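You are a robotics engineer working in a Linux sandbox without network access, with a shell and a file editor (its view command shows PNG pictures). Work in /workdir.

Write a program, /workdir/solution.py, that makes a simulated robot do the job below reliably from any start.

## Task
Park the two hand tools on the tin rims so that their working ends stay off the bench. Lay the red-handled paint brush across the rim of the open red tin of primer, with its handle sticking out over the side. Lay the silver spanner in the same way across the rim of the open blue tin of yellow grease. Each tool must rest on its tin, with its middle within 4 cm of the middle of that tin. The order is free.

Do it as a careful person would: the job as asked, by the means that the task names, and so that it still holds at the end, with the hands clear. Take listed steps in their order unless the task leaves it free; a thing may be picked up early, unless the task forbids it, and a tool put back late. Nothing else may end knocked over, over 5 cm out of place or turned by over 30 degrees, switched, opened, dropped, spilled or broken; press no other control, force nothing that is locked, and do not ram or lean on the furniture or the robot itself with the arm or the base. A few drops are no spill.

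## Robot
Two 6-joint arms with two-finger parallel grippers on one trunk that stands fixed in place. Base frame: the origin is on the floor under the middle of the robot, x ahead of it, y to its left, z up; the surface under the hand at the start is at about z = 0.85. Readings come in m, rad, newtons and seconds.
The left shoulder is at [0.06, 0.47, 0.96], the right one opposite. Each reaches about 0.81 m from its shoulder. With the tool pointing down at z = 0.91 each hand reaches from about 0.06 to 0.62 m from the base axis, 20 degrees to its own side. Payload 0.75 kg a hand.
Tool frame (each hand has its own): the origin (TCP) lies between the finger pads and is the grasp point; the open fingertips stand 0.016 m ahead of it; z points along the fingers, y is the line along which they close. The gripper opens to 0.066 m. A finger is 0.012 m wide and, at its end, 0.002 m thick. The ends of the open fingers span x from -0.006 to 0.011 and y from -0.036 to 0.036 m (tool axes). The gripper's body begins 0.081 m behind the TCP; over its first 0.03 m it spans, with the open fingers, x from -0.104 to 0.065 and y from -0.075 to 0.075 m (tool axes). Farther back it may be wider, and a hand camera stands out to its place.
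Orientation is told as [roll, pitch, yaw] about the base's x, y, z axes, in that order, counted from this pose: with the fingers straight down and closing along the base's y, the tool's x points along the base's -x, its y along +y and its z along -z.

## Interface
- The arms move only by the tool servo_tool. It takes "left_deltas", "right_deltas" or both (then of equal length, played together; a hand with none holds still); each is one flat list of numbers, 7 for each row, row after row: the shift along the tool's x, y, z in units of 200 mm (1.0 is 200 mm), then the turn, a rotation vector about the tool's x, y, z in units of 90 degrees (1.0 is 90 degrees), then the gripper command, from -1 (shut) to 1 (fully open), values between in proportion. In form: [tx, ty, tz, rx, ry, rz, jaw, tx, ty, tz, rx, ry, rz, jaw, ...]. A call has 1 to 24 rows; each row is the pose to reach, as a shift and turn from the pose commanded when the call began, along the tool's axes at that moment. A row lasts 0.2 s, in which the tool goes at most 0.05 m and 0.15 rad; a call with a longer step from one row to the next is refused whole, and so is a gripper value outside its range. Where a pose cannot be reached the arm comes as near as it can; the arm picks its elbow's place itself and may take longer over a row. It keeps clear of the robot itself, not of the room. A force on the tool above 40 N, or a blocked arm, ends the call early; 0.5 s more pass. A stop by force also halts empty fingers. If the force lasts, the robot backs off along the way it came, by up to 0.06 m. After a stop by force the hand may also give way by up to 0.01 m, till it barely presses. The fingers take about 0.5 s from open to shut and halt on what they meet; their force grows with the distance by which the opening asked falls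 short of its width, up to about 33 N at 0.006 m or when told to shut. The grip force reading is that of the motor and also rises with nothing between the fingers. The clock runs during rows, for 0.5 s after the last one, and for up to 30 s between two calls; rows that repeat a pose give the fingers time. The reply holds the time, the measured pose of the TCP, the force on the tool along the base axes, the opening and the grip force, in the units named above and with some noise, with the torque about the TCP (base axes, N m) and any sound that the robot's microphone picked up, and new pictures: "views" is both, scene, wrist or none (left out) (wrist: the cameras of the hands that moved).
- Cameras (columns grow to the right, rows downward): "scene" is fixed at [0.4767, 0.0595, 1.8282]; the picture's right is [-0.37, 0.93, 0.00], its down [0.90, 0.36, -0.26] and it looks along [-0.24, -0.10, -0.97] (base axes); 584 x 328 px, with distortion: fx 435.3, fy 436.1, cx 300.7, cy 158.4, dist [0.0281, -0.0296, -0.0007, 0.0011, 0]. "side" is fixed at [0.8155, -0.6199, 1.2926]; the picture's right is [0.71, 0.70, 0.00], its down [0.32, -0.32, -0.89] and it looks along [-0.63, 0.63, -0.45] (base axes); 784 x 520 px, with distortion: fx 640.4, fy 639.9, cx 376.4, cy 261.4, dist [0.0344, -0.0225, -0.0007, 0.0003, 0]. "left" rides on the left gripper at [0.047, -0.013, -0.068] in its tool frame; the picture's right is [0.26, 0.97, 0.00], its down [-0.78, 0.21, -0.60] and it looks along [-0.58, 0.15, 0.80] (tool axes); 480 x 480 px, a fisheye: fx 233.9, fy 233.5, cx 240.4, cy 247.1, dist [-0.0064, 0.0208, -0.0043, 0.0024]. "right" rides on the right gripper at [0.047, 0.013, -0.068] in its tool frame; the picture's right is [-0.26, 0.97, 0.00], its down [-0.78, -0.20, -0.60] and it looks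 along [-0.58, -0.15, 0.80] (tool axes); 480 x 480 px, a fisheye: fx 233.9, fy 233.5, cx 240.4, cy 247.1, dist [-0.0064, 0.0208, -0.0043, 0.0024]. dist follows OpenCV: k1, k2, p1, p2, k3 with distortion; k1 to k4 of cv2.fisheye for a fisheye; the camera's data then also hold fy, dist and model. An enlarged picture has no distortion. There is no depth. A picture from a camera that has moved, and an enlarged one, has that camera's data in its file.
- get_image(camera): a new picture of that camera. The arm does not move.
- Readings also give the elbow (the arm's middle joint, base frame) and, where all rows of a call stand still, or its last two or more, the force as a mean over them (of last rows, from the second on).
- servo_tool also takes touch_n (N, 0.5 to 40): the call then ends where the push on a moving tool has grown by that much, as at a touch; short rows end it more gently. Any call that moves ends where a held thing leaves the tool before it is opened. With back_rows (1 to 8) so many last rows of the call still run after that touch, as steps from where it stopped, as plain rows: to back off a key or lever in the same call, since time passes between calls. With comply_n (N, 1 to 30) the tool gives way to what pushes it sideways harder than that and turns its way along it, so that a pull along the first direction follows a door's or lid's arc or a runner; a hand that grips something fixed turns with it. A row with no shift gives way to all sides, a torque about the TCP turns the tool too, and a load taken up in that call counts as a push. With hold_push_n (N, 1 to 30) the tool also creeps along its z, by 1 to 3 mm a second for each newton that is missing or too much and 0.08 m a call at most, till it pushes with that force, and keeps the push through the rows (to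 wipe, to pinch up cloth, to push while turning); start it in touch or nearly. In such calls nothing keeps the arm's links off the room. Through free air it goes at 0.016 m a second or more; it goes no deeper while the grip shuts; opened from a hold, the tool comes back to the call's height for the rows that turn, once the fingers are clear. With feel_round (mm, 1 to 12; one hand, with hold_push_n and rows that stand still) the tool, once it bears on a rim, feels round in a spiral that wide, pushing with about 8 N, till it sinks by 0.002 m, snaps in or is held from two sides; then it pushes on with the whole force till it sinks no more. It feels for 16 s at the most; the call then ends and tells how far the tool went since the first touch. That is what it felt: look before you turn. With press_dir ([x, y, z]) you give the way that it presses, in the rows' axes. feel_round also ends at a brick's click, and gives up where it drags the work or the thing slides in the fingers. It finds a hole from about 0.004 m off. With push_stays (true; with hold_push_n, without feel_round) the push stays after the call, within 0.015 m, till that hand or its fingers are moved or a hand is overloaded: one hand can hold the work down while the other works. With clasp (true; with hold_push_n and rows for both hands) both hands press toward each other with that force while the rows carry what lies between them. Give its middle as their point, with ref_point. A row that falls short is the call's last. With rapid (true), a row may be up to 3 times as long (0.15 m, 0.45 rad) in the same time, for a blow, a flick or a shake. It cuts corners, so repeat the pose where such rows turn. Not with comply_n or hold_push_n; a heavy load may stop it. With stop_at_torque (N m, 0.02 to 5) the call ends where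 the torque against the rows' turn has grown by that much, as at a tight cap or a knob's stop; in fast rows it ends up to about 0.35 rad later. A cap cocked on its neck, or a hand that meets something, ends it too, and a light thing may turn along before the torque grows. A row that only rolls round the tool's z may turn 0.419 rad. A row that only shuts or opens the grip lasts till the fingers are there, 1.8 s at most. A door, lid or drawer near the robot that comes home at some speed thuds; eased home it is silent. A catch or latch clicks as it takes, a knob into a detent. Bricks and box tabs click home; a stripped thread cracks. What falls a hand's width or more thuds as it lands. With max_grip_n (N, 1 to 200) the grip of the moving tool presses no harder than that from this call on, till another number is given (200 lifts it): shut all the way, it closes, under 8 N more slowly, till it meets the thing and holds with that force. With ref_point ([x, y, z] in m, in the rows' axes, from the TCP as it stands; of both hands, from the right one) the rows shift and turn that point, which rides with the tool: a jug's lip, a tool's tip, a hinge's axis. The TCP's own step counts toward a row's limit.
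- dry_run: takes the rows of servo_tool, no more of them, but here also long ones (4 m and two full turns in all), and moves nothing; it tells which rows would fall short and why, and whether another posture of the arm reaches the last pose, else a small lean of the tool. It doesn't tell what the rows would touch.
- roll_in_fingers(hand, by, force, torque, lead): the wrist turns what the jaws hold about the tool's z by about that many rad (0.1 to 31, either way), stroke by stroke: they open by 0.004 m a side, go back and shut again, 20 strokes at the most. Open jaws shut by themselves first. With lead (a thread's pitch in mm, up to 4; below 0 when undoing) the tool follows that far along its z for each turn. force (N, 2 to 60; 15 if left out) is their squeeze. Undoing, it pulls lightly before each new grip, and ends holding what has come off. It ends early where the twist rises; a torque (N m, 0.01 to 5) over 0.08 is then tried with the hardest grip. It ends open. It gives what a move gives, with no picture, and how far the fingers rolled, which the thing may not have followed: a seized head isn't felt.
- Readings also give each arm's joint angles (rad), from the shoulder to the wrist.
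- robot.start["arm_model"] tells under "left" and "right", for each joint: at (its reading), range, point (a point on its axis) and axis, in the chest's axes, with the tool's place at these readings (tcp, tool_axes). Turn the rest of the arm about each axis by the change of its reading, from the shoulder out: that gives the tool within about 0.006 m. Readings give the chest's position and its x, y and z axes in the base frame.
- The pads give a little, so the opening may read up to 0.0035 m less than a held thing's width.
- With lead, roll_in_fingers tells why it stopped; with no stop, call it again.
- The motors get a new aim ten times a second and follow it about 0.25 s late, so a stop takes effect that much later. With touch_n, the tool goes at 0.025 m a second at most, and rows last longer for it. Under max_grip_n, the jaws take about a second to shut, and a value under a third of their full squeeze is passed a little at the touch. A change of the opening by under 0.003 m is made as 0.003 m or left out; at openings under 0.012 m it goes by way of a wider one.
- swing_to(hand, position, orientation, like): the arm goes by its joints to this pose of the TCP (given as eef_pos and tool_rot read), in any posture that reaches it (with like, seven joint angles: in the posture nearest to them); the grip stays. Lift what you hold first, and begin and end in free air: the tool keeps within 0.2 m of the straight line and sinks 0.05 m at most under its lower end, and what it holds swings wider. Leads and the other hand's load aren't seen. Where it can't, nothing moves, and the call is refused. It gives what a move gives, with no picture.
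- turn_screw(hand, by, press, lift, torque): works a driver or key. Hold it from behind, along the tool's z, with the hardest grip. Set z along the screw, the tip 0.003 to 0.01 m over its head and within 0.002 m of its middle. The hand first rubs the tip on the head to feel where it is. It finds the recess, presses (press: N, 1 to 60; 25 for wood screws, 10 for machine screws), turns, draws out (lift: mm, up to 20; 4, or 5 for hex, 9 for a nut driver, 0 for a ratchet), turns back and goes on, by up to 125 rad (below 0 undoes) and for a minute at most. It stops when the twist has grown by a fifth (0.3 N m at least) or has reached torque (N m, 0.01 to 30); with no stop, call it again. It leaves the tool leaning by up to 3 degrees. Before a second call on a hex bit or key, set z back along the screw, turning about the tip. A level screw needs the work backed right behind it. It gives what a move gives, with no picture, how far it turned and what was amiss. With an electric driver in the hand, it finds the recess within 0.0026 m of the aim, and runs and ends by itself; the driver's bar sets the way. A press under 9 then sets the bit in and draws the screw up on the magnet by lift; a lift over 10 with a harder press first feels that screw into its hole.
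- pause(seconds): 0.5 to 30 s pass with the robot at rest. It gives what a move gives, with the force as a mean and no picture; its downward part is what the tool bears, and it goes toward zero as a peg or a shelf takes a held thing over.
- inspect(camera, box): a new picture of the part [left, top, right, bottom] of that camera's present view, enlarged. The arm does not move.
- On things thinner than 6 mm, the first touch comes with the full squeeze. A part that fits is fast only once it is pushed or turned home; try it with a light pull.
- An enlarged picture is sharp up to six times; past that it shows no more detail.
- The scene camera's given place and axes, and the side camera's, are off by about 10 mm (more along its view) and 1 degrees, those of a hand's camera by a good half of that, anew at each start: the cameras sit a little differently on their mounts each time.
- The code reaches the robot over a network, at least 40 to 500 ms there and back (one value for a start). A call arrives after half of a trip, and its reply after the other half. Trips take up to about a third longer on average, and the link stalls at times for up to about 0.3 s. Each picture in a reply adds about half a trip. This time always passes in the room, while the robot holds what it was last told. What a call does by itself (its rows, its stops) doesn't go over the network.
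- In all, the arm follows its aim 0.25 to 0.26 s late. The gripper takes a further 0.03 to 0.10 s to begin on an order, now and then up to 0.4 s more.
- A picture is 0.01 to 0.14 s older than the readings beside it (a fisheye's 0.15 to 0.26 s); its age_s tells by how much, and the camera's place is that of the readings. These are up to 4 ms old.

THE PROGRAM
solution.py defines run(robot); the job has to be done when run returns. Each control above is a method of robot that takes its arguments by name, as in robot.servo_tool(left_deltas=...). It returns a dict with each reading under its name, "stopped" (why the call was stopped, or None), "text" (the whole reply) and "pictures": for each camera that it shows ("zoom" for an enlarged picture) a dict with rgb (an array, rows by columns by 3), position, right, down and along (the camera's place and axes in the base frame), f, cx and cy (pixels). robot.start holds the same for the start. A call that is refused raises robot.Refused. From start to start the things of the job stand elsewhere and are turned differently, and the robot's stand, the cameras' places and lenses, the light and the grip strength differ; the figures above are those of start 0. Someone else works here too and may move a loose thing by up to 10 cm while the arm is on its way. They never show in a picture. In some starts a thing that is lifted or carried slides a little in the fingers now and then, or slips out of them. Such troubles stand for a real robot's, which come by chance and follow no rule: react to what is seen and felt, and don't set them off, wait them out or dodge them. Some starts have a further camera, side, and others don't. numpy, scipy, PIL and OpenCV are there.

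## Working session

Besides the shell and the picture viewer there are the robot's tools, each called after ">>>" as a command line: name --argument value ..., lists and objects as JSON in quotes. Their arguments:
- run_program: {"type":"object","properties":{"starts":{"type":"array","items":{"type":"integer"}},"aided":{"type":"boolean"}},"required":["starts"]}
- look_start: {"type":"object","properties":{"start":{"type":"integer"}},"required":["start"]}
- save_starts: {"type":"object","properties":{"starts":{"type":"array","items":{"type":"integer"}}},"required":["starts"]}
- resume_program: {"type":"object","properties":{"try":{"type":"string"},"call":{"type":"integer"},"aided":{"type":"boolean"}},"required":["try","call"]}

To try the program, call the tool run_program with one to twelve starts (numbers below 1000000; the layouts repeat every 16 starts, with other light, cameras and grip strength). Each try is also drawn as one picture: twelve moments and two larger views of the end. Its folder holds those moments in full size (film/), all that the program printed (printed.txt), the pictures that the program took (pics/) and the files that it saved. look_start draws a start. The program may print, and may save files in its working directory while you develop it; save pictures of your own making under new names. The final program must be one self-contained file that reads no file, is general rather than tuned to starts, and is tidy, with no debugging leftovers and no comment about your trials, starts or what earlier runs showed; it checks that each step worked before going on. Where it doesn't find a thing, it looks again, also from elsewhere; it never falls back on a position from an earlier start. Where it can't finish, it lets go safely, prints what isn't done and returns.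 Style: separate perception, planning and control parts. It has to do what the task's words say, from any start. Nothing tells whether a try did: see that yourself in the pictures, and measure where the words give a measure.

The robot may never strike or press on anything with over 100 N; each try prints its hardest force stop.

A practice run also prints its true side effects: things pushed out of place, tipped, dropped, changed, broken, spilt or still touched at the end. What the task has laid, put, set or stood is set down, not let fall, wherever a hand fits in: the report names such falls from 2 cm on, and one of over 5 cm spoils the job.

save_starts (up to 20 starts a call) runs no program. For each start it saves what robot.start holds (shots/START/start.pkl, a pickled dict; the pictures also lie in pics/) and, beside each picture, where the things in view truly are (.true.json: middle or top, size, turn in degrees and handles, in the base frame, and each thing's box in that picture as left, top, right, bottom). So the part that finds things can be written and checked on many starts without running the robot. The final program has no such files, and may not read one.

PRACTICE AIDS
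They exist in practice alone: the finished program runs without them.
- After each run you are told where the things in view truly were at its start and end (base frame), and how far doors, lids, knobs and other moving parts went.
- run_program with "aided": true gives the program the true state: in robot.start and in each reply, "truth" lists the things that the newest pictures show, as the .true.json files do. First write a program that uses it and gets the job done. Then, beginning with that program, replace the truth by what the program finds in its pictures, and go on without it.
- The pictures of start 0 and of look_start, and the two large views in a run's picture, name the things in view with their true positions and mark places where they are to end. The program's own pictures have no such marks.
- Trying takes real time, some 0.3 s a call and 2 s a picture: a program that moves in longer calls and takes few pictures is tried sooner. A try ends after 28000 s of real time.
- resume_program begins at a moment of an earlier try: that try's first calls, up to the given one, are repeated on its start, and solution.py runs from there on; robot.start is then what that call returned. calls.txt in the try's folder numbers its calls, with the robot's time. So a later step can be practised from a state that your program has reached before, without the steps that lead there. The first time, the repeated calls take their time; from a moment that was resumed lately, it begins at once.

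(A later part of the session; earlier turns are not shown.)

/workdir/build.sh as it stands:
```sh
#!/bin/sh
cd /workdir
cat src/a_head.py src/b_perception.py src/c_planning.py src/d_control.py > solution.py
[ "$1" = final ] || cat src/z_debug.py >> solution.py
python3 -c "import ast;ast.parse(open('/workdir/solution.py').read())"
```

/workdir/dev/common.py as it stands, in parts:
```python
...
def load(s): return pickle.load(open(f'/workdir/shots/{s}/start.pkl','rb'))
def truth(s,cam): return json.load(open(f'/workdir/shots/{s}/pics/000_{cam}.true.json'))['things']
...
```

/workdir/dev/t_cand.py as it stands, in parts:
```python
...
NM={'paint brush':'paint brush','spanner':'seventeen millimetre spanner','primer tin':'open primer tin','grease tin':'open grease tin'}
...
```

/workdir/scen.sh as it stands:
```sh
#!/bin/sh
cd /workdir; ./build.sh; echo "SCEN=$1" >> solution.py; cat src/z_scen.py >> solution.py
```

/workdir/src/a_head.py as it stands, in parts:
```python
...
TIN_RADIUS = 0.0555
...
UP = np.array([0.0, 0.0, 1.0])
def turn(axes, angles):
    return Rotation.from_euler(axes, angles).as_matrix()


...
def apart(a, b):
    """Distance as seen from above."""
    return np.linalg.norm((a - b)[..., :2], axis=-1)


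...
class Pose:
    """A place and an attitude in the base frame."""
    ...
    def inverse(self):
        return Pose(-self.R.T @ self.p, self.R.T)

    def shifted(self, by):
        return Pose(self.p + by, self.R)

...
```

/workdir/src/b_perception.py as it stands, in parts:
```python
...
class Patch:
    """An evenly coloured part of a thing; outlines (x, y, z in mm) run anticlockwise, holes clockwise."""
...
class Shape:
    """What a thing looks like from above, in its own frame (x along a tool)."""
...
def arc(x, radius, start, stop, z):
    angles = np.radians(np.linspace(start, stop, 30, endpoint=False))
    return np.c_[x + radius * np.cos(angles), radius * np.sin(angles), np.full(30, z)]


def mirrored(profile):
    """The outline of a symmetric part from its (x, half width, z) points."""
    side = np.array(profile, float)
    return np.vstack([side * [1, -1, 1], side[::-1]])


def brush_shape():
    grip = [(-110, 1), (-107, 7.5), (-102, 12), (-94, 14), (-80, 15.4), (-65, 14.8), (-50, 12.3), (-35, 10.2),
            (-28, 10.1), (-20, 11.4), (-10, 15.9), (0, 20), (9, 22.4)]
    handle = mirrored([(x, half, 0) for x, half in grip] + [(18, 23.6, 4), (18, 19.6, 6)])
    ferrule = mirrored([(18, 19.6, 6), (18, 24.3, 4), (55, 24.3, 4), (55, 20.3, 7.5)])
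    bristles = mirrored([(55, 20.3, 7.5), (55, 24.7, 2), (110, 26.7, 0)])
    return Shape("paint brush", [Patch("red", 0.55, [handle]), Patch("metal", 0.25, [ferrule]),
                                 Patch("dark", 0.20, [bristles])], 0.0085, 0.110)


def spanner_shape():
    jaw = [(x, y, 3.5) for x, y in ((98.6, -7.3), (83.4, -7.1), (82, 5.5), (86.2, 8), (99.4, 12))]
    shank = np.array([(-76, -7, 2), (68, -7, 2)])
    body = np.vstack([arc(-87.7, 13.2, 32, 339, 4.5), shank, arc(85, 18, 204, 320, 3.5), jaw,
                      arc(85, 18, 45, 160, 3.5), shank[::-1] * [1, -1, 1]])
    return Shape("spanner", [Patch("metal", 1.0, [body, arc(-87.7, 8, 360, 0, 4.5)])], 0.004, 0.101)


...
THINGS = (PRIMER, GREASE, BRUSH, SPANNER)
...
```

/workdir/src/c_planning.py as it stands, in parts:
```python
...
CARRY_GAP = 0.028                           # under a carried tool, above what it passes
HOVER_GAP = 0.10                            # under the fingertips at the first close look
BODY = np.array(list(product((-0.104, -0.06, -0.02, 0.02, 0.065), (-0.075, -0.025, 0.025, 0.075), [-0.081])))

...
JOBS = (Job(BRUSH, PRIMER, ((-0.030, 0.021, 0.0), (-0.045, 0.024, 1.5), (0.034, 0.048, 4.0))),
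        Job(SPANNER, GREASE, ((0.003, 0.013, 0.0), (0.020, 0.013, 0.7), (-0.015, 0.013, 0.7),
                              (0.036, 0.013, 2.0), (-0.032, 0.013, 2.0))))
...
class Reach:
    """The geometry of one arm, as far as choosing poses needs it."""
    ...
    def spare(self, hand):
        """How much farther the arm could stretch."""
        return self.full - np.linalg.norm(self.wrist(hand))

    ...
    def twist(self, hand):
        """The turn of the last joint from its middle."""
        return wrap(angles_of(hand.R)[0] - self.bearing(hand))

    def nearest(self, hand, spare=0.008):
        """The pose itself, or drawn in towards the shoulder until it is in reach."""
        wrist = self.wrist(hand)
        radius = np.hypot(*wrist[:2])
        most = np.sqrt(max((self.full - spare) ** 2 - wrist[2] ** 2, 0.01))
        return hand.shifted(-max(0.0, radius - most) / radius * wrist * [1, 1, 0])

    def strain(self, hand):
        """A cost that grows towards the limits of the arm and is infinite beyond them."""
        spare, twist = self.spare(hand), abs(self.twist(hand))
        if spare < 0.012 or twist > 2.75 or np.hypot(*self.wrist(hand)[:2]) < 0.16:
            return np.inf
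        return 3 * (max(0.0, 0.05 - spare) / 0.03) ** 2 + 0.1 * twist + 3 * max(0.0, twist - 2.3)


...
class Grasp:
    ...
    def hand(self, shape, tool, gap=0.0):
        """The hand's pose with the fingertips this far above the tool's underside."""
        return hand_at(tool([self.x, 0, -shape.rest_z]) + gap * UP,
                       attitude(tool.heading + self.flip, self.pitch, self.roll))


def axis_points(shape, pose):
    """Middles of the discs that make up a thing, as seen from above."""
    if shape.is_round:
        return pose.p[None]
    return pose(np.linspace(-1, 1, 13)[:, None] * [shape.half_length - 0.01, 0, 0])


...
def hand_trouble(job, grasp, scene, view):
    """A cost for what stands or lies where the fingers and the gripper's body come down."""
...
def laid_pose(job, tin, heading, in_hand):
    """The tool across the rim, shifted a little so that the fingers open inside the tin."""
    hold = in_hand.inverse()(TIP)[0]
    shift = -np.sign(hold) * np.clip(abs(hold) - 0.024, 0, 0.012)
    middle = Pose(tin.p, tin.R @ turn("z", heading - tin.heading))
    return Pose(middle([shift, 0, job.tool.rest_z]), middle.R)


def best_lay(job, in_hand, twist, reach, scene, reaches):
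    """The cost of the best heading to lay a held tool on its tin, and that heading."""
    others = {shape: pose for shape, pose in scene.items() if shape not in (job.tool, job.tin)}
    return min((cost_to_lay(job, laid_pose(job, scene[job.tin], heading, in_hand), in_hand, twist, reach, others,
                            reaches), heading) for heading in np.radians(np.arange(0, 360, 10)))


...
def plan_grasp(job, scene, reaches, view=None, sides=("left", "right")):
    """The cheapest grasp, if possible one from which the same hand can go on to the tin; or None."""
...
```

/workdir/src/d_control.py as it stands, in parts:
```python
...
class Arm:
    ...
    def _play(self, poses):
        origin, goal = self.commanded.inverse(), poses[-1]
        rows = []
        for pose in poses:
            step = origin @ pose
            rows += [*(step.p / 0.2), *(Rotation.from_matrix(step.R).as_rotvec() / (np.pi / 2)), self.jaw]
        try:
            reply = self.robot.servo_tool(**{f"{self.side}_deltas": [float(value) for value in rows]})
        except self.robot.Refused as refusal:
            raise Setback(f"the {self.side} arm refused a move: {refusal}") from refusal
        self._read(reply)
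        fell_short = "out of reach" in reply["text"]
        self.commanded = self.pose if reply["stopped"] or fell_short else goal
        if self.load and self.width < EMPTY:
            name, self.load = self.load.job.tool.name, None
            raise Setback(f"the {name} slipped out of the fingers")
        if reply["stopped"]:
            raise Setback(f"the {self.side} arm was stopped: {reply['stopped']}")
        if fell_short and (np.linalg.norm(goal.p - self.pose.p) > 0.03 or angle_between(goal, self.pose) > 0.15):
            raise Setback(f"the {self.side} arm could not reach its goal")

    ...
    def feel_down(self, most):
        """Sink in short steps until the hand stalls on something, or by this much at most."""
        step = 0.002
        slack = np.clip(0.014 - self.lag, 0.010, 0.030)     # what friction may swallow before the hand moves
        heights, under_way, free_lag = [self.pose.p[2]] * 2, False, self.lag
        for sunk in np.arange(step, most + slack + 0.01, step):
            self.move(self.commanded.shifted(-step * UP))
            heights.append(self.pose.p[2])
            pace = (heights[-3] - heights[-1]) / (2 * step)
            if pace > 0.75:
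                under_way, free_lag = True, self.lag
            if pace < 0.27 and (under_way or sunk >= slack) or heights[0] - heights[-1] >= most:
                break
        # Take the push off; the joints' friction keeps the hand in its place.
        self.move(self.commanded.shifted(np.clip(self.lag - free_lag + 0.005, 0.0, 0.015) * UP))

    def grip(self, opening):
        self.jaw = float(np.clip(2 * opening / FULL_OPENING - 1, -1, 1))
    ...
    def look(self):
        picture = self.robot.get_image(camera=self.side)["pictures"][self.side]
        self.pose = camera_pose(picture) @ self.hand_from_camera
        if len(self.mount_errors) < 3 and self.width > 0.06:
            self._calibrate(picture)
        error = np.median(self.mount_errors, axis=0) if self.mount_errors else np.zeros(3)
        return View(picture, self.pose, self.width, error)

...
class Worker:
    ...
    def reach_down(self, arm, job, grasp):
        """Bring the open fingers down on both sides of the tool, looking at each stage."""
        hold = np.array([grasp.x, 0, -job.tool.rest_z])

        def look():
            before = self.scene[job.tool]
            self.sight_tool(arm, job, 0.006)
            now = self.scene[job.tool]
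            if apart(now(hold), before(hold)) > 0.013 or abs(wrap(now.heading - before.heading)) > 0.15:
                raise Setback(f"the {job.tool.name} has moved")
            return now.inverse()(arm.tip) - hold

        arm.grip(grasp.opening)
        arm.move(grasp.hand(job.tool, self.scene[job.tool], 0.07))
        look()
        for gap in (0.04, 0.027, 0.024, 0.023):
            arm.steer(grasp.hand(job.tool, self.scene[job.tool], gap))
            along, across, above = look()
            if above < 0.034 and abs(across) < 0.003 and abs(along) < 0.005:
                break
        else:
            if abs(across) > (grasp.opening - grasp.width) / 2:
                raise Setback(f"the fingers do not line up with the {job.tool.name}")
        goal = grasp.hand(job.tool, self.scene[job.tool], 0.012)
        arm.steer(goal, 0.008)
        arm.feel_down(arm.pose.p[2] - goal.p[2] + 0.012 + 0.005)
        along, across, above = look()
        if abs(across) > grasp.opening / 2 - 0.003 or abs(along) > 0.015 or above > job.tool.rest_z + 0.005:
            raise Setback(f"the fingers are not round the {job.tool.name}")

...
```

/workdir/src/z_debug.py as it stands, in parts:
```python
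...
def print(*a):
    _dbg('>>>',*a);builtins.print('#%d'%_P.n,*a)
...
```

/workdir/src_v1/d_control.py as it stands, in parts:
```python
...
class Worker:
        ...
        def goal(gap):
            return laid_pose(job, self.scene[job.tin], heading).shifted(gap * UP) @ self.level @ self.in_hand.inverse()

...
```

```bash
cd /workdir && sed -n '/ #2[0-9] /,/ #4[7-9] /p' runs/010_start6/dbg.txt | grep -v "loc " | cut -c1-165 | head -42; echo ....; sed -n '/PRELUDE DONE/,$p' runs/010_start13/dbg.txt | grep -v -E "n2 cmd|loc .*none" | cut -c1-165 | sed -n '/-- check/,$p' | grep -E "spanner|ase tin|--|plan|>>>" | head -48
```

```text
 #20 t51 r n7 cmd [ 300. -420. 1120.] [0 0 0] lag [1.  0.1 2.4] F [-1  0  3] w66.1 g0  
 #21 t54 l n12 cmd [389.8   5.8 973.1] [ 15 -12   0] lag [ 0.1 -0.7  1.1] F [-18  29  -8] w66.1 g0  
   022_left fol ase tin: p [ 357 -117  894] h2 sl-0.0 s1.00 v0.43 tip@[ 39.7 120.6  65.2] | true [ 362 -117  870] y46 t0 
   022_left fol t brush: p [401  -6 864] h-171 sl0.3 s0.88 v0.92 tip@[  6.9 -12.2 103.2] rel-12 | true [400  -3 858] y-168 t0 
    plan_grasp left x-30 open43 flip180 pitch-12 roll-9 0.0s
 #23 t57 l n3 cmd [427.7   1.2 971. ] [  9 -12  -9] lag [  0.2  -1.  -22. ] F [ 21 -31   5] w66.1 g0  
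   024_left fol ase tin: p [ 358 -114  897] h-1 sl0.3 s1.00 v0.30 tip@[ 71.4 113.2  37.3] | true [ 362 -117  870] y46 t0 
   024_left fol t brush: p [403  -4 863] h-171 sl-0.5 s0.96 v0.80 tip@[-28.4   2.5  78.1] rel-11 | true [400  -3 858] y-168 t0 
    plan_grasp left x-30 open43 flip180 pitch-12 roll-9 0.0s
-- reach_down
 #25 t59 l n3 cmd [427.7   1.2 971. ] [  9 -12  -9] lag [  0.2  -0.7 -21.2] F [ 20 -30   5] w43.0 g0  
 #26 t60 l n2 cmd [429.8   2.6 940.9] [  9 -12  -9] lag [ -1.9  -3.  -16.7] F [ 20 -28   2] w43.0 g0  
   027_left fol ase tin: p [ 359 -114  896] h0 sl0.4 s1.00 v0.25 tip@[ 72.5 111.   12.7] | true [ 362 -117  870] y46 t0 
   027_left fol t brush: p [403  -4 863] h-171 sl-0.5 s0.97 v0.76 tip@[-27.8   3.3  54. ] rel-10 | true [400  -3 858] y-168 t0 
 #28 t62 l n2 cmd [431.7   6.4 926.8] [  9 -12  -9] lag [ -2.3  -1.5 -18.7] F [ 20 -29   2] w43.0 g0  
   029_left fol ase tin: none | true [ 362 -117  870] y46 t0 
   029_left fol t brush: p [403  -3 863] h-171 sl-0.5 s0.97 v0.62 tip@[-29.9  -1.1  38.1] rel-10 | true [400  -3 858] y-168 t0 
 #30 t64 l n2 cmd [432.    5.5 915.6] [  9 -12  -9] lag [ -2.5  -1.2 -15.8] F [ 14 -21   0] w43.0 g0  
   031_left fol ase tin: none | true [ 362 -117  870] y46 t0 
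   031_left fol t brush: p [403  -3 863] h-171 sl-0.3 s0.97 v0.61 tip@[-29.6  -0.8  29.9] rel-11 | true [400  -3 858] y-168 t0 
 #32 t66 l n4 cmd [432.4   4.9 897.6] [  9 -12  -9] lag [-1.9 -1.9 -5.6] F [ 11 -16   3] w43.0 g0  
-- feel_down
 #33 t67 l n2 cmd [432.4   4.9 895.6] [  9 -12  -9] lag [-1.8 -1.7 -5.3] F [ 11 -15   4] w43.0 g0  
 #34 t68 l n2 cmd [432.4   4.9 893.6] [  9 -12  -9] lag [-1.6 -1.4 -4.5] F [ 10 -15   4] w43.0 g0  
 #35 t69 l n2 cmd [432.4   4.9 891.6] [  9 -12  -9] lag [-1.4 -1.3 -3.4] F [ 11 -14   4] w43.0 g0  
 #36 t70 l n2 cmd [432.4   4.9 889.6] [  9 -12  -9] lag [-1.2 -1.4 -2.9] F [  9 -14   3] w43.0 g0  
 #37 t71 l n2 cmd [432.4   4.9 887.6] [  9 -12  -9] lag [-1.1 -1.7 -1.6] F [  8 -12   4] w43.0 g0  
 #38 t72 l n2 cmd [432.4   4.9 885.6] [  9 -12  -9] lag [-0.7 -2.  -0.1] F [  8 -11   4] w43.0 g0  
 #39 t74 l n2 cmd [432.4   4.9 883.6] [  9 -12  -9] lag [-1.1 -1.4 -0.8] F [  8 -12   4] w43.0 g0  
 #40 t75 l n2 cmd [432.4   4.9 881.6] [  9 -12  -9] lag [-1.2 -0.3 -1.9] F [  8 -12   3] w43.0 g0  
 #41 t76 l n2 cmd [432.4   4.9 879.6] [  9 -12  -9] lag [-1.4 -0.5 -0.6] F [  8 -12   4] w43.0 g0  
 #42 t77 l n2 cmd [432.4   4.9 877.6] [  9 -12  -9] lag [-1.2 -0.7  1. ] F [  7 -10   3] w43.0 g0  
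 #43 t78 l n2 cmd [432.4   4.9 875.6] [  9 -12  -9] lag [-0.7 -1.   3. ] F [ 3 -5  4] w43.0 g0  
 #44 t79 l n2 cmd [432.4   4.9 884.2] [  9 -12  -9] lag [-1.4  0.6 -4.7] F [-6  9 -3] w43.0 g0  
   045_left fol ase tin: none | true [ 362 -117  870] y46 t0 
   045_left fol t brush: p [403  -3 862] h-170 sl-0.3 s0.96 v0.59 tip@[-31.2  -1.    9.9] rel-11 | true [400  -3 858] y-168 t0 
-- take
 #46 t81 l n3 cmd [432.4   4.9 884.2] [  9 -12  -9] lag [-0.7  0.8 -1. ] F [-13  17  -4] w0.0 g16  
>>> prelude the fingers did not get hold of the paint brush
 #47 t84 l n8 cmd [432.4   4.9 979.7] [  9 -12  -9] lag [ 0.5  0.9 -6.1] F [-12  17  -9] w0.0 g16  
....
-- check
-- -> False
-- line_up
    plan_grasp left x-30 open43 flip180 pitch12 roll0 0.0s
    plan_grasp left x-30 open43 flip180 pitch12 roll0 0.0s
-- reach_down
-- feel_down
-- take
-- bring_over_tin
-- lower_onto_tin
-- feel_down
-- -> True
-- release
-- check
-- -> True
-- check
-- -> False
-- line_up
    plan_grasp left x3 open35 flip180 pitch0 roll0 0.1s
   244_left fol ase tin: p [312 -18 890] h-22 sl0.9 s0.98 v0.79 tip@[-52.5  53.1 108.5] | true [318  -5 870] y158 t0 
   244_left fol spanner: p [284  53 882] h98 sl-17.8 s0.96 v1.00 tip@[-33.2  -2.1 112.8] rel17 | true [288  67 884] y99 t18 
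    plan_grasp left x3 open35 flip180 pitch0 roll0 0.1s
-- reach_down
   247_left fol ase tin: p [312 -15 891] h-24 sl-0.1 s0.89 v0.35 tip@[-53.9  48.3  63.7] | true [318  -5 870] y158 t0 
   247_left fol spanner: p [284  57 882] h98 sl-19.6 s0.93 v1.00 tip@[-26.7  -2.1  69.4] rel19 | true [288  67 884] y99 t18 
   249_left fol ase tin: p [313 -13 892] h-24 sl0.1 s0.93 v0.25 tip@[-54.1  52.   27.6] | true [318  -5 870] y158 t0 
   249_left fol spanner: p [284  59 882] h98 sl-20.4 s0.96 v1.00 tip@[-13.6  -2.1  36.3] rel20 | true [288  67 884] y99 t18 
   251_left fol ase tin: p [313 -13 891] h-24 sl0.7 s0.90 v0.26 tip@[-56.   55.3  16.1] | true [318  -5 870] y158 t0 
   251_left fol spanner: p [284  59 882] h98 sl-20.5 s0.97 v1.00 tip@[-6.7 -1.4 25.3] rel20 | true [288  67 884] y99 t18 
   253_left fol ase tin: p [314 -13 892] h-22 sl0.5 s0.86 v0.25 tip@[-54.6  56.6  13.4] | true [318  -5 870] y158 t0 
   253_left fol spanner: p [284  60 882] h98 sl-20.5 s0.96 v1.00 tip@[-6.  -1.4 22.4] rel20 | true [288  67 884] y99 t18 
   255_left fol ase tin: p [319 -18 885] h-23 sl3.1 s0.90 v0.27 tip@[-61.   58.1  23.1] | true [318  -5 870] y158 t0 
   255_left fol spanner: p [285  60 883] h98 sl-20.4 s0.96 v1.00 tip@[-5.5 -2.2 21.1] rel20 | true [288  67 884] y99 t18 
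-- feel_down
   267_left fol ase tin: p [320 -23 883] h-19 sl5.6 s0.91 v0.31 tip@[-62.4  69.4  -1.4] | true [318  -5 870] y158 t0 
   267_left fol spanner: p [285  61 883] h98 sl-20.4 s0.97 v1.00 tip@[ 6.   0.5 -6.5] rel20 | true [288  67 884] y99 t18 
-- take
   269_left fol spanner: p [285  62 883] h98 sl-20.4 s0.88 v0.72 tip@[ 6.   0.8 -6. ] rel20 | true [288  67 884] y99 t18 
-- bring_over_tin
   272_left fol spanner: p [284  62 959] h99 sl-18.4 s0.90 v0.73 tip@[ 6.1  1.  -5.9] rel20 | true [287  69 961] y100 t16 
   274_left fol ase tin: p [312  -9 888] h-25 sl5.3 s0.91 v0.43 tip@[23.3 -4.6 21.9] | true [318  -5 870] y158 t0 
   274_left fol spanner: p [324 -22 922] h10 sl2.6 s0.84 v0.72 tip@[ 5.7  0.9 -5.6] rel21 | true [328 -17 925] y13 t6 
-- lower_onto_tin
   276_left fol ase tin: p [312  -9 888] h-25 sl4.1 s0.95 v0.51 tip@[4.2 4.6 1.3] | true [318  -5 870] y158 t0 
   276_left fol spanner: p [312  -8 899] h10 sl2.1 s0.79 v0.72 tip@[ 5.6  0.8 -5.5] rel21 | true [316  -3 903] y12 t4 
-- feel_down
   293_left fol ase tin: p [312  -9 888] h-25 sl2.7 s0.98 v0.53 tip@[ 1.6  5.1 -5.9] | true [318  -6 870] y158 t0 
   293_left fol spanner: p [310  -7 892] h10 sl0.0 s0.78 v0.73 tip@[ 6.2  0.8 -5.5] rel23 | true [314  -2 896] y12 t2 
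```

```bash
cd /workdir && cat > dev/t_force.py <<'E'
import sys; sys.path.insert(0,'/workdir/dev')
from replay import *
import re
rows=[]
for run in sorted(glob.glob('/workdir/runs/0*')):
    try: log,F=pickle.load(open(run+'/log.pkl','rb'))
    except Exception: continue
    s=log[0][3];RE={k:Reach(s['arm_model'][k],np.array(s['chest position'])) for k in('left','right')}
    for n,name,kw,r in log:
        if name!='servo_tool': continue
        side='left' if 'left_deltas' in kw else 'right';R,p=hand(r,side);H=Pose(p,R)
        f=np.array(r[side+'_ft_force']);q=r[side+'_joint angles']
        rows.append((RE[side].spare(H),np.linalg.norm(f),q[3],q[5],RE[side].twist(H),run[-12:],n,p,f))
A=np.array([r[:5] for r in rows]);np.set_printoptions(precision=2)
for a,b in zip([0,.015,.02,.03,.04,.05,.06,.08,.1,.15],[.015,.02,.03,.04,.05,.06,.08,.1,.15,.5]):
    m=(A[:,0]>=a)&(A[:,0]<b)
    if m.any(): print(a,b,m.sum(),np.percentile(A[m,1],[50,90,99,100]),'elbow',A[m,2].mean())
for r in sorted(rows,key=lambda r:-r[1])[:16]: print(np.array(r[:5]),r[5:7],r[7],r[8])
E
python3 dev/t_force.py
for t in brush spanner; do echo $t; grep -h -B1 -- "-- take" runs/00[579]*/dbg.txt runs/010*/dbg.txt | grep $t | sed 's/.*tip@\[\([^]]*\)\].*/\1/' | awk '{print $3}' | sort -n | tr '\n' ' '; echo; done
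```

```text
0 0.015 25 [23.92 34.3  35.06 35.16] elbow 0.56464
0.015 0.02 10 [24.03 37.1  37.72 37.79] elbow 0.6838
0.02 0.03 18 [18.54 34.03 36.11 36.52] elbow 0.7803888888888888
0.03 0.04 73 [11.98 29.05 33.32 34.99] elbow 0.8857397260273974
0.04 0.05 95 [10.27 22.77 30.06 30.37] elbow 0.9661473684210525
0.05 0.06 136 [10.3  25.29 30.19 31.12] elbow 1.055470588235294
0.06 0.08 267 [ 9.74 23.72 26.08 27.62] elbow 1.1518988764044944
0.08 0.1 137 [ 8.52 20.22 24.16 26.02] elbow 1.3174525547445255
0.1 0.15 560 [ 8.98 17.17 20.71 21.93] elbow 1.4861499999999999
0.15 0.5 2070 [ 7.89 14.98 23.86 33.27] elbow 1.9603425120772948
[ 0.02 37.79  0.7   1.44  1.1 ] ('s/010_start6', 23) [0.43 0.   0.95] [ 20.8 -31.1   5.3]
[ 0.02 37.02  0.71  1.43  1.1 ] ('s/010_start6', 25) [0.43 0.   0.95] [ 20.5 -30.4   5.1]
[ 0.03 36.52  0.78  1.36  1.11] ('s/010_start6', 56) [ 0.42 -0.02  0.95] [ 16.4 -32.5   2.9]
[ 0.01 35.16  0.61  1.65  1.28] ('s/010_start6', 21) [0.39 0.01 0.97] [-18.   29.1  -8.1]
[ 0.03 34.99  0.87  1.28  1.09] ('s/010_start6', 28) [0.43 0.   0.91] [ 19.9 -28.7   2.2]
[ 0.01 34.74  0.61  1.59  1.25] ('s/010_start6', 54) [ 0.38 -0.01  0.99] [-14.1  30.2  -9.8]
[ 0.01 34.66  0.62  1.7   2.18] ('s/010_start0', 187) [ 0.39 -0.02  0.93] [-19.1 -27.8  -8. ]
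[ 0.03 34.1   0.81  1.43 -0.06] ('/007_start14', 44) [0.32 0.05 0.95] [-14.1 -30.   -8. ]
[ 0.03 34.    0.8   1.34  1.1 ] ('s/010_start6', 26) [ 0.43 -0.    0.92] [ 19.7 -27.6   2.5]
[ 0.01 33.75  0.58  1.63  0.61] ('/010_start13', 170) [0.31 0.05 0.9 ] [-14.5 -30.1  -4.8]
[ 0.28 33.27  2.2   0.86  1.25] ('s/005_start1', 163) [0.28 0.25 0.87] [ 1.1 -1.9 33.2]
[ 0.01 33.13  0.6   1.59  0.62] ('/010_start13', 168) [0.31 0.05 0.9 ] [12.7 25.7 16.6]
[ 0.04 32.68  0.89  1.27  1.11] ('s/010_start6', 59) [ 0.42 -0.01  0.92] [ 15.2 -28.9   1.2]
[ 0.01 32.64  0.61  1.59  0.62] ('/010_start13', 169) [0.31 0.05 0.9 ] [11.7 24.8 17.7]
[ 0.02 32.45  0.77  1.69 -0.47] ('/007_start12', 65) [ 0.28 -0.02  0.99] [-12.2  28.5  -9.6]
[ 0.01 32.26  0.58  1.62  0.62] ('/010_start13', 165) [0.31 0.05 0.9 ] [12.1 25.7 15.3]
brush
-7.6 -6. -5.3 -2.5 -2.5 -2.4 -2.1 -2. -1.6 -1.6 -1.5 -1.4 -1.4 -1.3 -1.3 -1.3 -1.2 -1.1 -0.8 -0.7 -0.7 -0.5 -0.4 -0.4 -0.3 -0.2 0. 0.3 3.1 9.9 
spanner
-6.5 -5.4 -5.2 -5.1 -4.9 2.8 3.2 3.2 3.3 3.3 3.4 3.4 3.5 3.5 3.6 3.7 3.9 4. 4.1 4.1 4.2 4.2 4.5 4.7 5.7 5.7 5.8 
```

```bash
cd /workdir && python3 - <<'E'
def sub(f,a,b):
    s=open(f).read();assert s.count(a)==1,(f,a,s.count(a));open(f,'w').write(s.replace(a,b))
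P,L,C='src/b_perception.py','src/c_planning.py','src/d_control.py'
sub(P,'''    handle = mirrored([(x, half, 0) for x, half in grip] + [(18, 23.6, 4), (18, 19.6, 6)])
    ferrule = mirrored([(18, 19.6, 6), (18, 24.3, 4), (55, 24.3, 4), (55, 20.3, 7.5)])
    bristles = mirrored([(55, 20.3, 7.5), (55, 24.7, 2), (110, 26.7, 0)])
''','''    handle = mirrored([(x, half, 1) for x, half in grip] + [(18, 23.6, 5), (18, 19.6, 7)])
    ferrule = mirrored([(18, 19.6, 7), (18, 24.3, 5), (55, 24.3, 5), (55, 20.3, 8.5)])
    bristles = mirrored([(55, 20.3, 8.5), (55, 24.7, 3), (110, 26.7, 1)])
''')
sub(P,'''    jaw = [(x, y, 3.5) for x, y in ((98.6, -7.3), (83.4, -7.1), (82, 5.5), (86.2, 8), (99.4, 12))]
    shank = np.array([(-76, -7, 2), (68, -7, 2)])
    body = np.vstack([arc(-87.7, 13.2, 32, 339, 4.5), shank, arc(85, 18, 204, 320, 3.5), jaw,
                      arc(85, 18, 45, 160, 3.5), shank[::-1] * [1, -1, 1]])
    return Shape("spanner", [Patch("metal", 1.0, [body, arc(-87.7, 8, 360, 0, 4.5)])], 0.004, 0.101)
''','''    jaw = [(x, y, 0.5) for x, y in ((98.6, -7.3), (83.4, -7.1), (82, 5.5), (86.2, 8), (99.4, 12))]
    shank = np.array([(-76, -7, -1), (68, -7, -1)])
    body = np.vstack([arc(-87.7, 13.2, 32, 339, 1.5), shank, arc(85, 18, 204, 320, 0.5), jaw,
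                      arc(85, 18, 45, 160, 0.5), shank[::-1] * [1, -1, 1]])
    return Shape("spanner", [Patch("metal", 1.0, [body, arc(-87.7, 8, 360, 0, 1.5)])], 0.004, 0.101)
''')
sub(L,'''    def nearest(self, hand, spare=0.008):
''','''    def nearest(self, hand):
''')
sub(L,'''(self.full - spare) ** 2''','''(self.full - LEAST_SPARE) ** 2''')
sub(L,'''        if spare < 0.012 or twist''','''        if spare < LEAST_SPARE + 0.004 or twist''')
sub(L,'''max(0.0, 0.05 - spare) / 0.03''','''max(0.0, 0.065 - spare) / 0.03''')
sub(L,'''BODY = np.array(''','''LEAST_SPARE = 0.022                         # nearer to full stretch the joints' friction reads as a large force
BODY = np.array(''')
sub(C,'''        if reply["stopped"]:
            raise Setback''','''        if reply["stopped"]:
            if self.reach.spare(self.pose) < 0.045:
                self.reach.full -= 0.01     # friction may have stopped it: stretch less from now on
            raise Setback''')
sub(C,'''        arm.feel_down(arm.pose.p[2] - goal.p[2] + 0.012 + 0.005)
        along, across, above = look()
        if abs(across) > grasp.opening / 2 - 0.003 or abs(along) > 0.015 or above > job.tool.rest_z + 0.005:
''','''        above = arm.pose.p[2] - goal.p[2] + 0.012
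        for _ in range(3):
            sunk = arm.feel_down(above + 0.004)
            along, across, above = look()
            if above < 0.004 or sunk < 0.0015:
                break
        if abs(across) > grasp.opening / 2 - 0.003 or abs(along) > 0.015 or above > job.tool.rest_z + 0.002:
''')
sub(C,'''        """Sink in short steps until the hand stalls on something, or by this much at most."""''','''        """Sink in short steps until the hand stalls on something, or by this much at most; returns how far."""''')
sub(C,'''np.clip(self.lag - free_lag + 0.005, 0.0, 0.015) * UP))
''','''np.clip(self.lag - free_lag + 0.005, 0.0, 0.015) * UP))
        return heights[0] - self.pose.p[2]
''')
E
./build.sh; awk 'length>120' src/[abcd]*.py
cat > dev/t_plan.py <<'E'
import sys; sys.path.insert(0,'/workdir/dev')
from t_cand import *
def scene_of(s):
    T={t['name']:t for c in('scene','left','right') for t in truth(s,c)}
    return {sh:Pose(np.array(T[NM[sh.name]]['centre'])+(.02*UP if sh.is_round else 0),turn('z',np.radians(T[NM[sh.name]]['yaw']))) for sh in THINGS}
def desc(job,sc,RE):
    g=plan_grasp(job,sc,RE)
    if g is None: return 'NONE',None
    h=g.hand(job.tool,sc[job.tool],.04);ih=g.hand(job.tool,sc[job.tool]).inverse()@sc[job.tool];r=RE[g.side]
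    c,hd=best_lay(job,ih,r.twist(h),r,sc,RE);lay=laid_pose(job,sc[job.tin],hd,ih).shifted(CARRY_GAP*UP)@ih.inverse()
    return '%s x%.0f o%.0f p%.0f r%.0f sp%.0f tr%.1f lay%.1f sp%.0f'%(g.side[0],g.x*1000,g.opening*1000,*np.degrees([g.pitch,g.roll]),r.spare(h)*1000,hand_trouble(job,g,sc,None),c,r.spare(lay)*1000),c
if __name__=='__main__':
  for s in range(16):
    d=load(s);RE={k:Reach(d['arm_model'][k],np.array(d['chest position'])) for k in('left','right')};sc=scene_of(s)
    print(s,' | '.join(desc(j,sc,RE)[0] for j in JOBS))
E
python3 dev/t_plan.py
```

```text
0 l x-30 o43 p0 r0 sp91 tr0.0 lay0.1 sp192 | r x3 o35 p0 r0 sp195 tr0.0 lay0.2 sp63
1 l x-30 o43 p0 r0 sp227 tr0.0 lay0.1 sp300 | r x3 o35 p-22 r0 sp179 tr0.0 lay0.4 sp58
2 l x-30 o43 p0 r0 sp67 tr0.0 lay0.1 sp132 | r x3 o35 p0 r0 sp213 tr0.0 lay0.8 sp51
3 l x-30 o43 p0 r0 sp154 tr0.0 lay0.1 sp253 | r x3 o35 p0 r0 sp298 tr0.0 lay0.2 sp174
4 l x-30 o43 p0 r0 sp214 tr0.0 lay0.1 sp324 | r x3 o35 p0 r0 sp243 tr0.0 lay0.1 sp60
5 l x-30 o43 p0 r0 sp122 tr0.0 lay0.1 sp177 | r x3 o35 p0 r0 sp273 tr0.0 lay0.1 sp95
6 l x-30 o43 p-12 r0 sp59 tr0.0 lay0.1 sp171 | r x3 o35 p0 r0 sp242 tr0.0 lay0.2 sp110
7 l x-30 o43 p0 r0 sp202 tr0.0 lay0.1 sp273 | r x-15 o35 p-12 r0 sp185 tr0.0 lay0.2 sp60
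8 l x-30 o43 p0 r0 sp174 tr0.0 lay0.1 sp231 | r x3 o35 p0 r0 sp234 tr0.0 lay0.1 sp106
9 l x-30 o43 p0 r0 sp194 tr0.0 lay0.1 sp227 | r x-15 o35 p-12 r0 sp295 tr0.0 lay0.2 sp64
10 l x-30 o43 p0 r0 sp174 tr0.0 lay0.1 sp282 | r x3 o35 p0 r0 sp305 tr0.0 lay0.6 sp56
11 l x-30 o43 p0 r0 sp150 tr0.0 lay0.2 sp257 | r x3 o35 p0 r0 sp348 tr0.0 lay0.1 sp123
12 l x-30 o43 p0 r0 sp111 tr0.0 lay0.1 sp210 | r x3 o35 p0 r0 sp238 tr0.0 lay0.3 sp58
13 l x-30 o43 p0 r0 sp133 tr0.0 lay0.1 sp189 | r x3 o35 p-12 r0 sp240 tr0.0 lay0.1 sp67
14 l x-30 o43 p0 r0 sp201 tr0.0 lay0.1 sp227 | r x20 o35 p-12 r0 sp236 tr0.0 lay0.5 sp54
15 l x-30 o43 p0 r0 sp229 tr0.0 lay0.1 sp249 | r x-15 o35 p-32 r0 sp276 tr0.0 lay0.7 sp59
```

```bash
cd /workdir && cat > dev/t_plan2.py <<'E'
import sys; sys.path.insert(0,'/workdir/dev')
from t_plan import *
rs=np.random.RandomState(int(sys.argv[1]));N=0;bad=0
for it in range(260):
    s=it%16;d=load(s);RE={k:Reach(d['arm_model'][k],np.array(d['chest position'])) for k in('left','right')};sc=scene_of(s)
    sh=THINGS[rs.randint(4)];a=rs.uniform(0,6.28);r=rs.uniform(.03,.1);old=sc[sh]
    sc[sh]=Pose(old.p+r*np.array([np.cos(a),np.sin(a),0]),turn('z',rs.normal(0,.15))@old.R)
    if not .24<sc[sh].p[0]<.46: continue
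    w=lambda x:TIN_RADIUS if x.is_round else x.half_width*.8
    if any(apart(axis_points(sh,sc[sh])[:,None],axis_points(o,sc[o])).min()<w(sh)+w(o) for o in THINGS if o is not sh): continue
    N+=1
    for j in JOBS:
        t,c=desc(j,sc,RE)
        if c is None or c>5 or float(t.split('tr')[1].split()[0])>1.5: bad+=1;print(s,sh.name,(sc[sh].p-old.p)[:2]*1000,j.tool.name,t)
print(N,bad)
E
(timeout 550 python3 dev/t_plan2.py 1 > /tmp/f1.txt & timeout 550 python3 dev/t_plan2.py 2 > /tmp/f2.txt; wait); cat /tmp/f1.txt /tmp/f2.txt
```

```text
2 paint brush [ 29.4 -42.8] paint brush l x-30 o34 p-12 r-9 sp79 tr1.6 lay0.1 sp191
2 paint brush [  8.4 -31. ] paint brush l x-30 o34 p0 r-9 sp65 tr2.0 lay0.1 sp157
5 primer tin [-34.7 -36. ] paint brush l x-45 o37 p12 r0 sp154 tr2.2 lay0.2 sp201
4 paint brush [-31.6  74.4] paint brush l x-30 o43 p-12 r0 sp312 tr1.8 lay0.1 sp351
198 4
5 primer tin [-84.3 -35.3] paint brush l x-30 o43 p22 r0 sp78 tr1.7 lay0.1 sp165
14 paint brush [12.5 42.2] paint brush l x-30 o43 p12 r0 sp237 tr2.7 lay0.2 sp247
15 primer tin [-38.2 -19.7] paint brush l x-30 o34 p0 r0 sp229 tr1.7 lay0.1 sp273
11 paint brush [46.4 84.2] paint brush l x-30 o34 p12 r0 sp207 tr2.3 lay0.2 sp267
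197 4
```

```bash
cd /workdir && ./scen.sh "('tin',(0.07,-0.07),(-0.09,0.04))"
```

```text
(no output)
```

>>> run_program --starts '[0,3,8]' --aided true

```text
start 0: the program ran to its end; ended at 185 s after 126 calls; force stops 0; side effects: none; picture: runs/011_start0/film.png
truly, at the start (base frame, m): paint brush middle [0.403, 0.089, 0.858], turned 0.0 degrees; open primer tin middle [0.384, 0.25, 0.87], turned 62.0 degrees; seventeen millimetre spanner middle [0.389, -0.269, 0.854], turned -137.0 degrees; open grease tin middle [0.355, -0.046, 0.87], turned 121.0 degrees; bronze slide plate middle [0.575, -0.131, 0.854], turned -92.0 degrees; spatter shield middle [0.535, -0.32, 0.851], turned -87.0 degrees; sanding block middle [0.395, 0.409, 0.865], turned -98.0 degrees; bare stop plate middle [0.575, 0.129, 0.854], turned -88.0 degrees; oversprayed earth plate middle [0.575, 0.409, 0.852], turned -94.0 degrees
truly, at the end (base frame, m): paint brush middle [0.396, 0.254, 0.898], turned 12.0 degrees; open primer tin middle [0.384, 0.25, 0.87], turned 62.0 degrees; seventeen millimetre spanner middle [0.355, -0.05, 0.892], turned -1.0 degrees; open grease tin middle [0.355, -0.046, 0.87], turned 121.0 degrees; sanding block middle [0.395, 0.409, 0.865], turned -98.0 degrees; job card middle [0.475, -0.58, 0.851], turned -86.0 degrees; spatter shield middle [0.535, -0.32, 0.851], turned -87.0 degrees; wire brush middle [0.395, 0.72, 0.87], turned -86.0 degrees; oversprayed earth plate middle [0.575, 0.409, 0.852], turned -94.0 degrees
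truly, parts that move: screws drawer slides from 0 (shut) to 464 (open) mm: 0 at the start, 0 to 0 on the way, 0 at the end
#28 FAKED TIN [ 0.1 -0.1  0. ]
#87 FAKED TIN [-0.1  0.   0. ]
#126 [True, True]

start 3: the program ran to its end; ended at 213 s after 158 calls; force stops 0; side effects: none; picture: runs/011_start3/film.png
truly, at the start (base frame, m): paint brush middle [0.325, 0.101, 0.858], turned -33.0 degrees; open primer tin middle [0.323, 0.273, 0.87], turned 90.0 degrees; seventeen millimetre spanner middle [0.32, -0.392, 0.854], turned 112.0 degrees; open grease tin middle [0.316, -0.168, 0.87], turned 18.0 degrees; bare stop plate middle [0.525, 0.133, 0.854], turned -88.0 degrees; sanding block middle [0.345, 0.413, 0.865], turned -98.0 degrees; spatter shield middle [0.485, -0.32, 0.851], turned -87.0 degrees; bronze slide plate middle [0.525, -0.127, 0.854], turned -92.0 degrees; oversprayed earth plate middle [0.525, 0.413, 0.852], turned -94.0 degrees
truly, at the end (base frame, m): paint brush middle [0.334, 0.276, 0.898], turned -16.0 degrees; open primer tin middle [0.323, 0.273, 0.87], turned 90.0 degrees; seventeen millimetre spanner middle [0.312, -0.17, 0.892], turned 163.0 degrees; open grease tin middle [0.316, -0.168, 0.87], turned 18.0 degrees; sanding block middle [0.345, 0.413, 0.865], turned -98.0 degrees; job card middle [0.425, -0.58, 0.851], turned -86.0 degrees; spatter shield middle [0.485, -0.32, 0.851], turned -87.0 degrees; oversprayed earth plate middle [0.525, 0.413, 0.852], turned -94.0 degrees; wire brush middle [0.345, 0.72, 0.87], turned -86.0 degrees; rusty foot plate middle [0.525, 0.673, 0.854], turned -87.0 degrees; job card middle [0.425, -0.75, 0.851], turned -93.0 degrees; bare stop plate middle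 [0.525, 0.133, 0.854], turned -88.0 degrees
truly, parts that move: screws drawer slides from 0 (shut) to 464 (open) mm: 0 at the start, 0 to 0 on the way, 0 at the end; bolts drawer slides from 0 (shut) to 464 (open) mm: 0 at the start, 0 to 0 on the way, 0 at the end
#30 FAKED TIN [ 0.1 -0.1  0. ]
#32 Setback: the paint brush slipped out of the fingers.
#116 FAKED TIN [-0.1  0.   0. ]
#158 [True, True]

start 8: the program ran to its end; ended at 170 s after 121 calls; force stops 0; side effects: none; picture: runs/011_start8/film.png
truly, at the start (base frame, m): paint brush middle [0.338, 0.178, 0.858], turned -141.0 degrees; open primer tin middle [0.362, 0.342, 0.87], turned 9.0 degrees; seventeen millimetre spanner middle [0.342, -0.273, 0.854], turned -106.0 degrees; open grease tin middle [0.308, -0.07, 0.87], turned -15.0 degrees; bare stop plate middle [0.525, 0.197, 0.854], turned -88.0 degrees; bronze slide plate middle [0.525, -0.063, 0.854], turned -92.0 degrees; spatter shield middle [0.485, -0.27, 0.851], turned -87.0 degrees; sanding block middle [0.345, 0.477, 0.865], turned -98.0 degrees; oversprayed earth plate middle [0.525, 0.477, 0.852], turned -94.0 degrees; grease pad middle [0.74, -0.03, 0.866]
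truly, at the end (base frame, m): paint brush middle [0.352, 0.337, 0.898], turned -122.0 degrees; open primer tin middle [0.362, 0.342, 0.87], turned 9.0 degrees; seventeen millimetre spanner middle [0.308, -0.073, 0.892], turned -80.0 degrees; open grease tin middle [0.308, -0.07, 0.87], turned -15.0 degrees; sanding block middle [0.345, 0.477, 0.865], turned -98.0 degrees; job card middle [0.425, -0.53, 0.851], turned -86.0 degrees; oversprayed earth plate middle [0.525, 0.477, 0.852], turned -94.0 degrees; spatter shield middle [0.485, -0.27, 0.851], turned -87.0 degrees; wire brush middle [0.345, 0.77, 0.87], turned -86.0 degrees; job card middle [0.425, -0.7, 0.851], turned -93.0 degrees; bare stop plate middle [0.525, 0.197, 0.854], turned -88.0 degrees
truly, parts that move: screws drawer slides from 0 (shut) to 464 (open) mm: 0 at the start, 0 to 0 on the way, 0 at the end; bolts drawer slides from 0 (shut) to 464 (open) mm: 0 at the start, 0 to 0 on the way, 0 at the end
#27 FAKED TIN [ 0.1 -0.1  0. ]
#83 FAKED TIN [-0.1  0.   0. ]
#121 [True, True]
```

```bash
cd /workdir && for s in 0 3 8; do echo == $s; sed -n '/FAKED/,/-- lower_onto/p' runs/011_start$s/dbg.txt | grep -E "tin:|search|FAKED|Setb" | cut -c1-140 | head -12; done; for t in brush spanner; do echo $t; grep -h -B1 -- "-- take" runs/011*/dbg.txt | grep $t | sed 's/.*tip@\[\([^]]*\)\].*/\1/' | awk '{print $3}' | sort -n | tr '\n' ' '; echo; done; ./scen.sh "('relay',0.075)"
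```

```text
== 0
>>> FAKED TIN [ 0.1 -0.1  0. ]
   033_left fol mer tin: p [388 246 888] h1 sl2.1 s0.99 v0.94 tip@[ 41.6 -81.4  22.8] | true [384 250 870] y62 t0 
   035_left fol mer tin: p [386 246 891] h3 sl2.3 s1.00 v0.32 tip@[-23.   -3.9  22.6] | true [384 250 870] y62 t0 
>>> FAKED TIN [-0.1  0.   0. ]
   092_right fol ase tin: none | true [355 -46 870] y121 t0 
   092_right loc ase tin: p [361 -51 892] h6 sl0.4 s1.00 v0.75 | true [355 -46 870] y121 t0 
   094_right fol ase tin: p [359 -54 891] h6 sl0.1 s1.00 v0.49 tip@[ 4.8 -2.4 35.5] | true [355 -46 870] y121 t0 
== 3
>>> FAKED TIN [ 0.1 -0.1  0. ]
>>> Setback: the paint brush slipped out of the fingers.
   038_left loc mer tin: p [350 290 898] h1 sl2.2 s1.00 v1.00 | true [323 273 870] y90 t0 
   038_left loc ase tin: p [ 348 -146  874] h-21 sl1.6 s1.00 v1.00 | true [ 316 -168  870] y18 t0 
   038_left loc mer tin: p [350 290 898] h1 sl2.2 s1.00 v1.00 | true [323 273 870] y90 t0 
   038_left loc ase tin: p [ 348 -146  874] h-21 sl1.6 s1.00 v1.00 | true [ 316 -168  870] y18 t0 
   039_right loc mer tin: none | true [323 273 870] y90 t0 
   039_right loc ase tin: p [ 305 -173  884] h-2 sl-2.1 s1.00 v1.00 | true [ 316 -168  870] y18 t0 
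   039_right loc mer tin: none | true [323 273 870] y90 t0 
   039_right loc ase tin: p [ 305 -173  884] h-2 sl-2.1 s1.00 v1.00 | true [ 316 -168  870] y18 t0 
   042_left fol mer tin: p [341 275 897] h-0 sl3.7 s1.00 v1.00 tip@[ -28.7 -114.9   73.9] | true [323 273 870] y90 t0 
   045_left fol mer tin: p [340 272 898] h-1 sl3.8 s1.00 v0.59 tip@[ -38.9 -132.2   39.7] | true [323 273 870] y90 t0 
== 8
>>> FAKED TIN [ 0.1 -0.1  0. ]
   032_left fol mer tin: p [354 330 883] h5 sl-1.8 s1.00 v0.45 tip@[ 59.7 -54.9  36.8] | true [362 342 870] y9 t0 
   034_left fol mer tin: p [363 335 891] h4 sl-0.8 s1.00 v0.38 tip@[ 4.9 10.3 25.4] | true [362 342 870] y9 t0 
>>> FAKED TIN [-0.1  0.   0. ]
   088_right fol ase tin: none | true [308 -70 870] y-15 t0 
   088_right loc ase tin: p [310 -73 889] h-4 sl1.3 s1.00 v0.76 | true [308 -70 870] y-15 t0 
   090_right fol ase tin: p [310 -72 888] h-4 sl1.2 s1.00 v0.58 tip@[-1.8 -5.4 40.3] | true [308 -70 870] y-15 t0 
brush
-1.5 0.6 0.9 0.9 
spanner
0.6 0.7 1.2 
```

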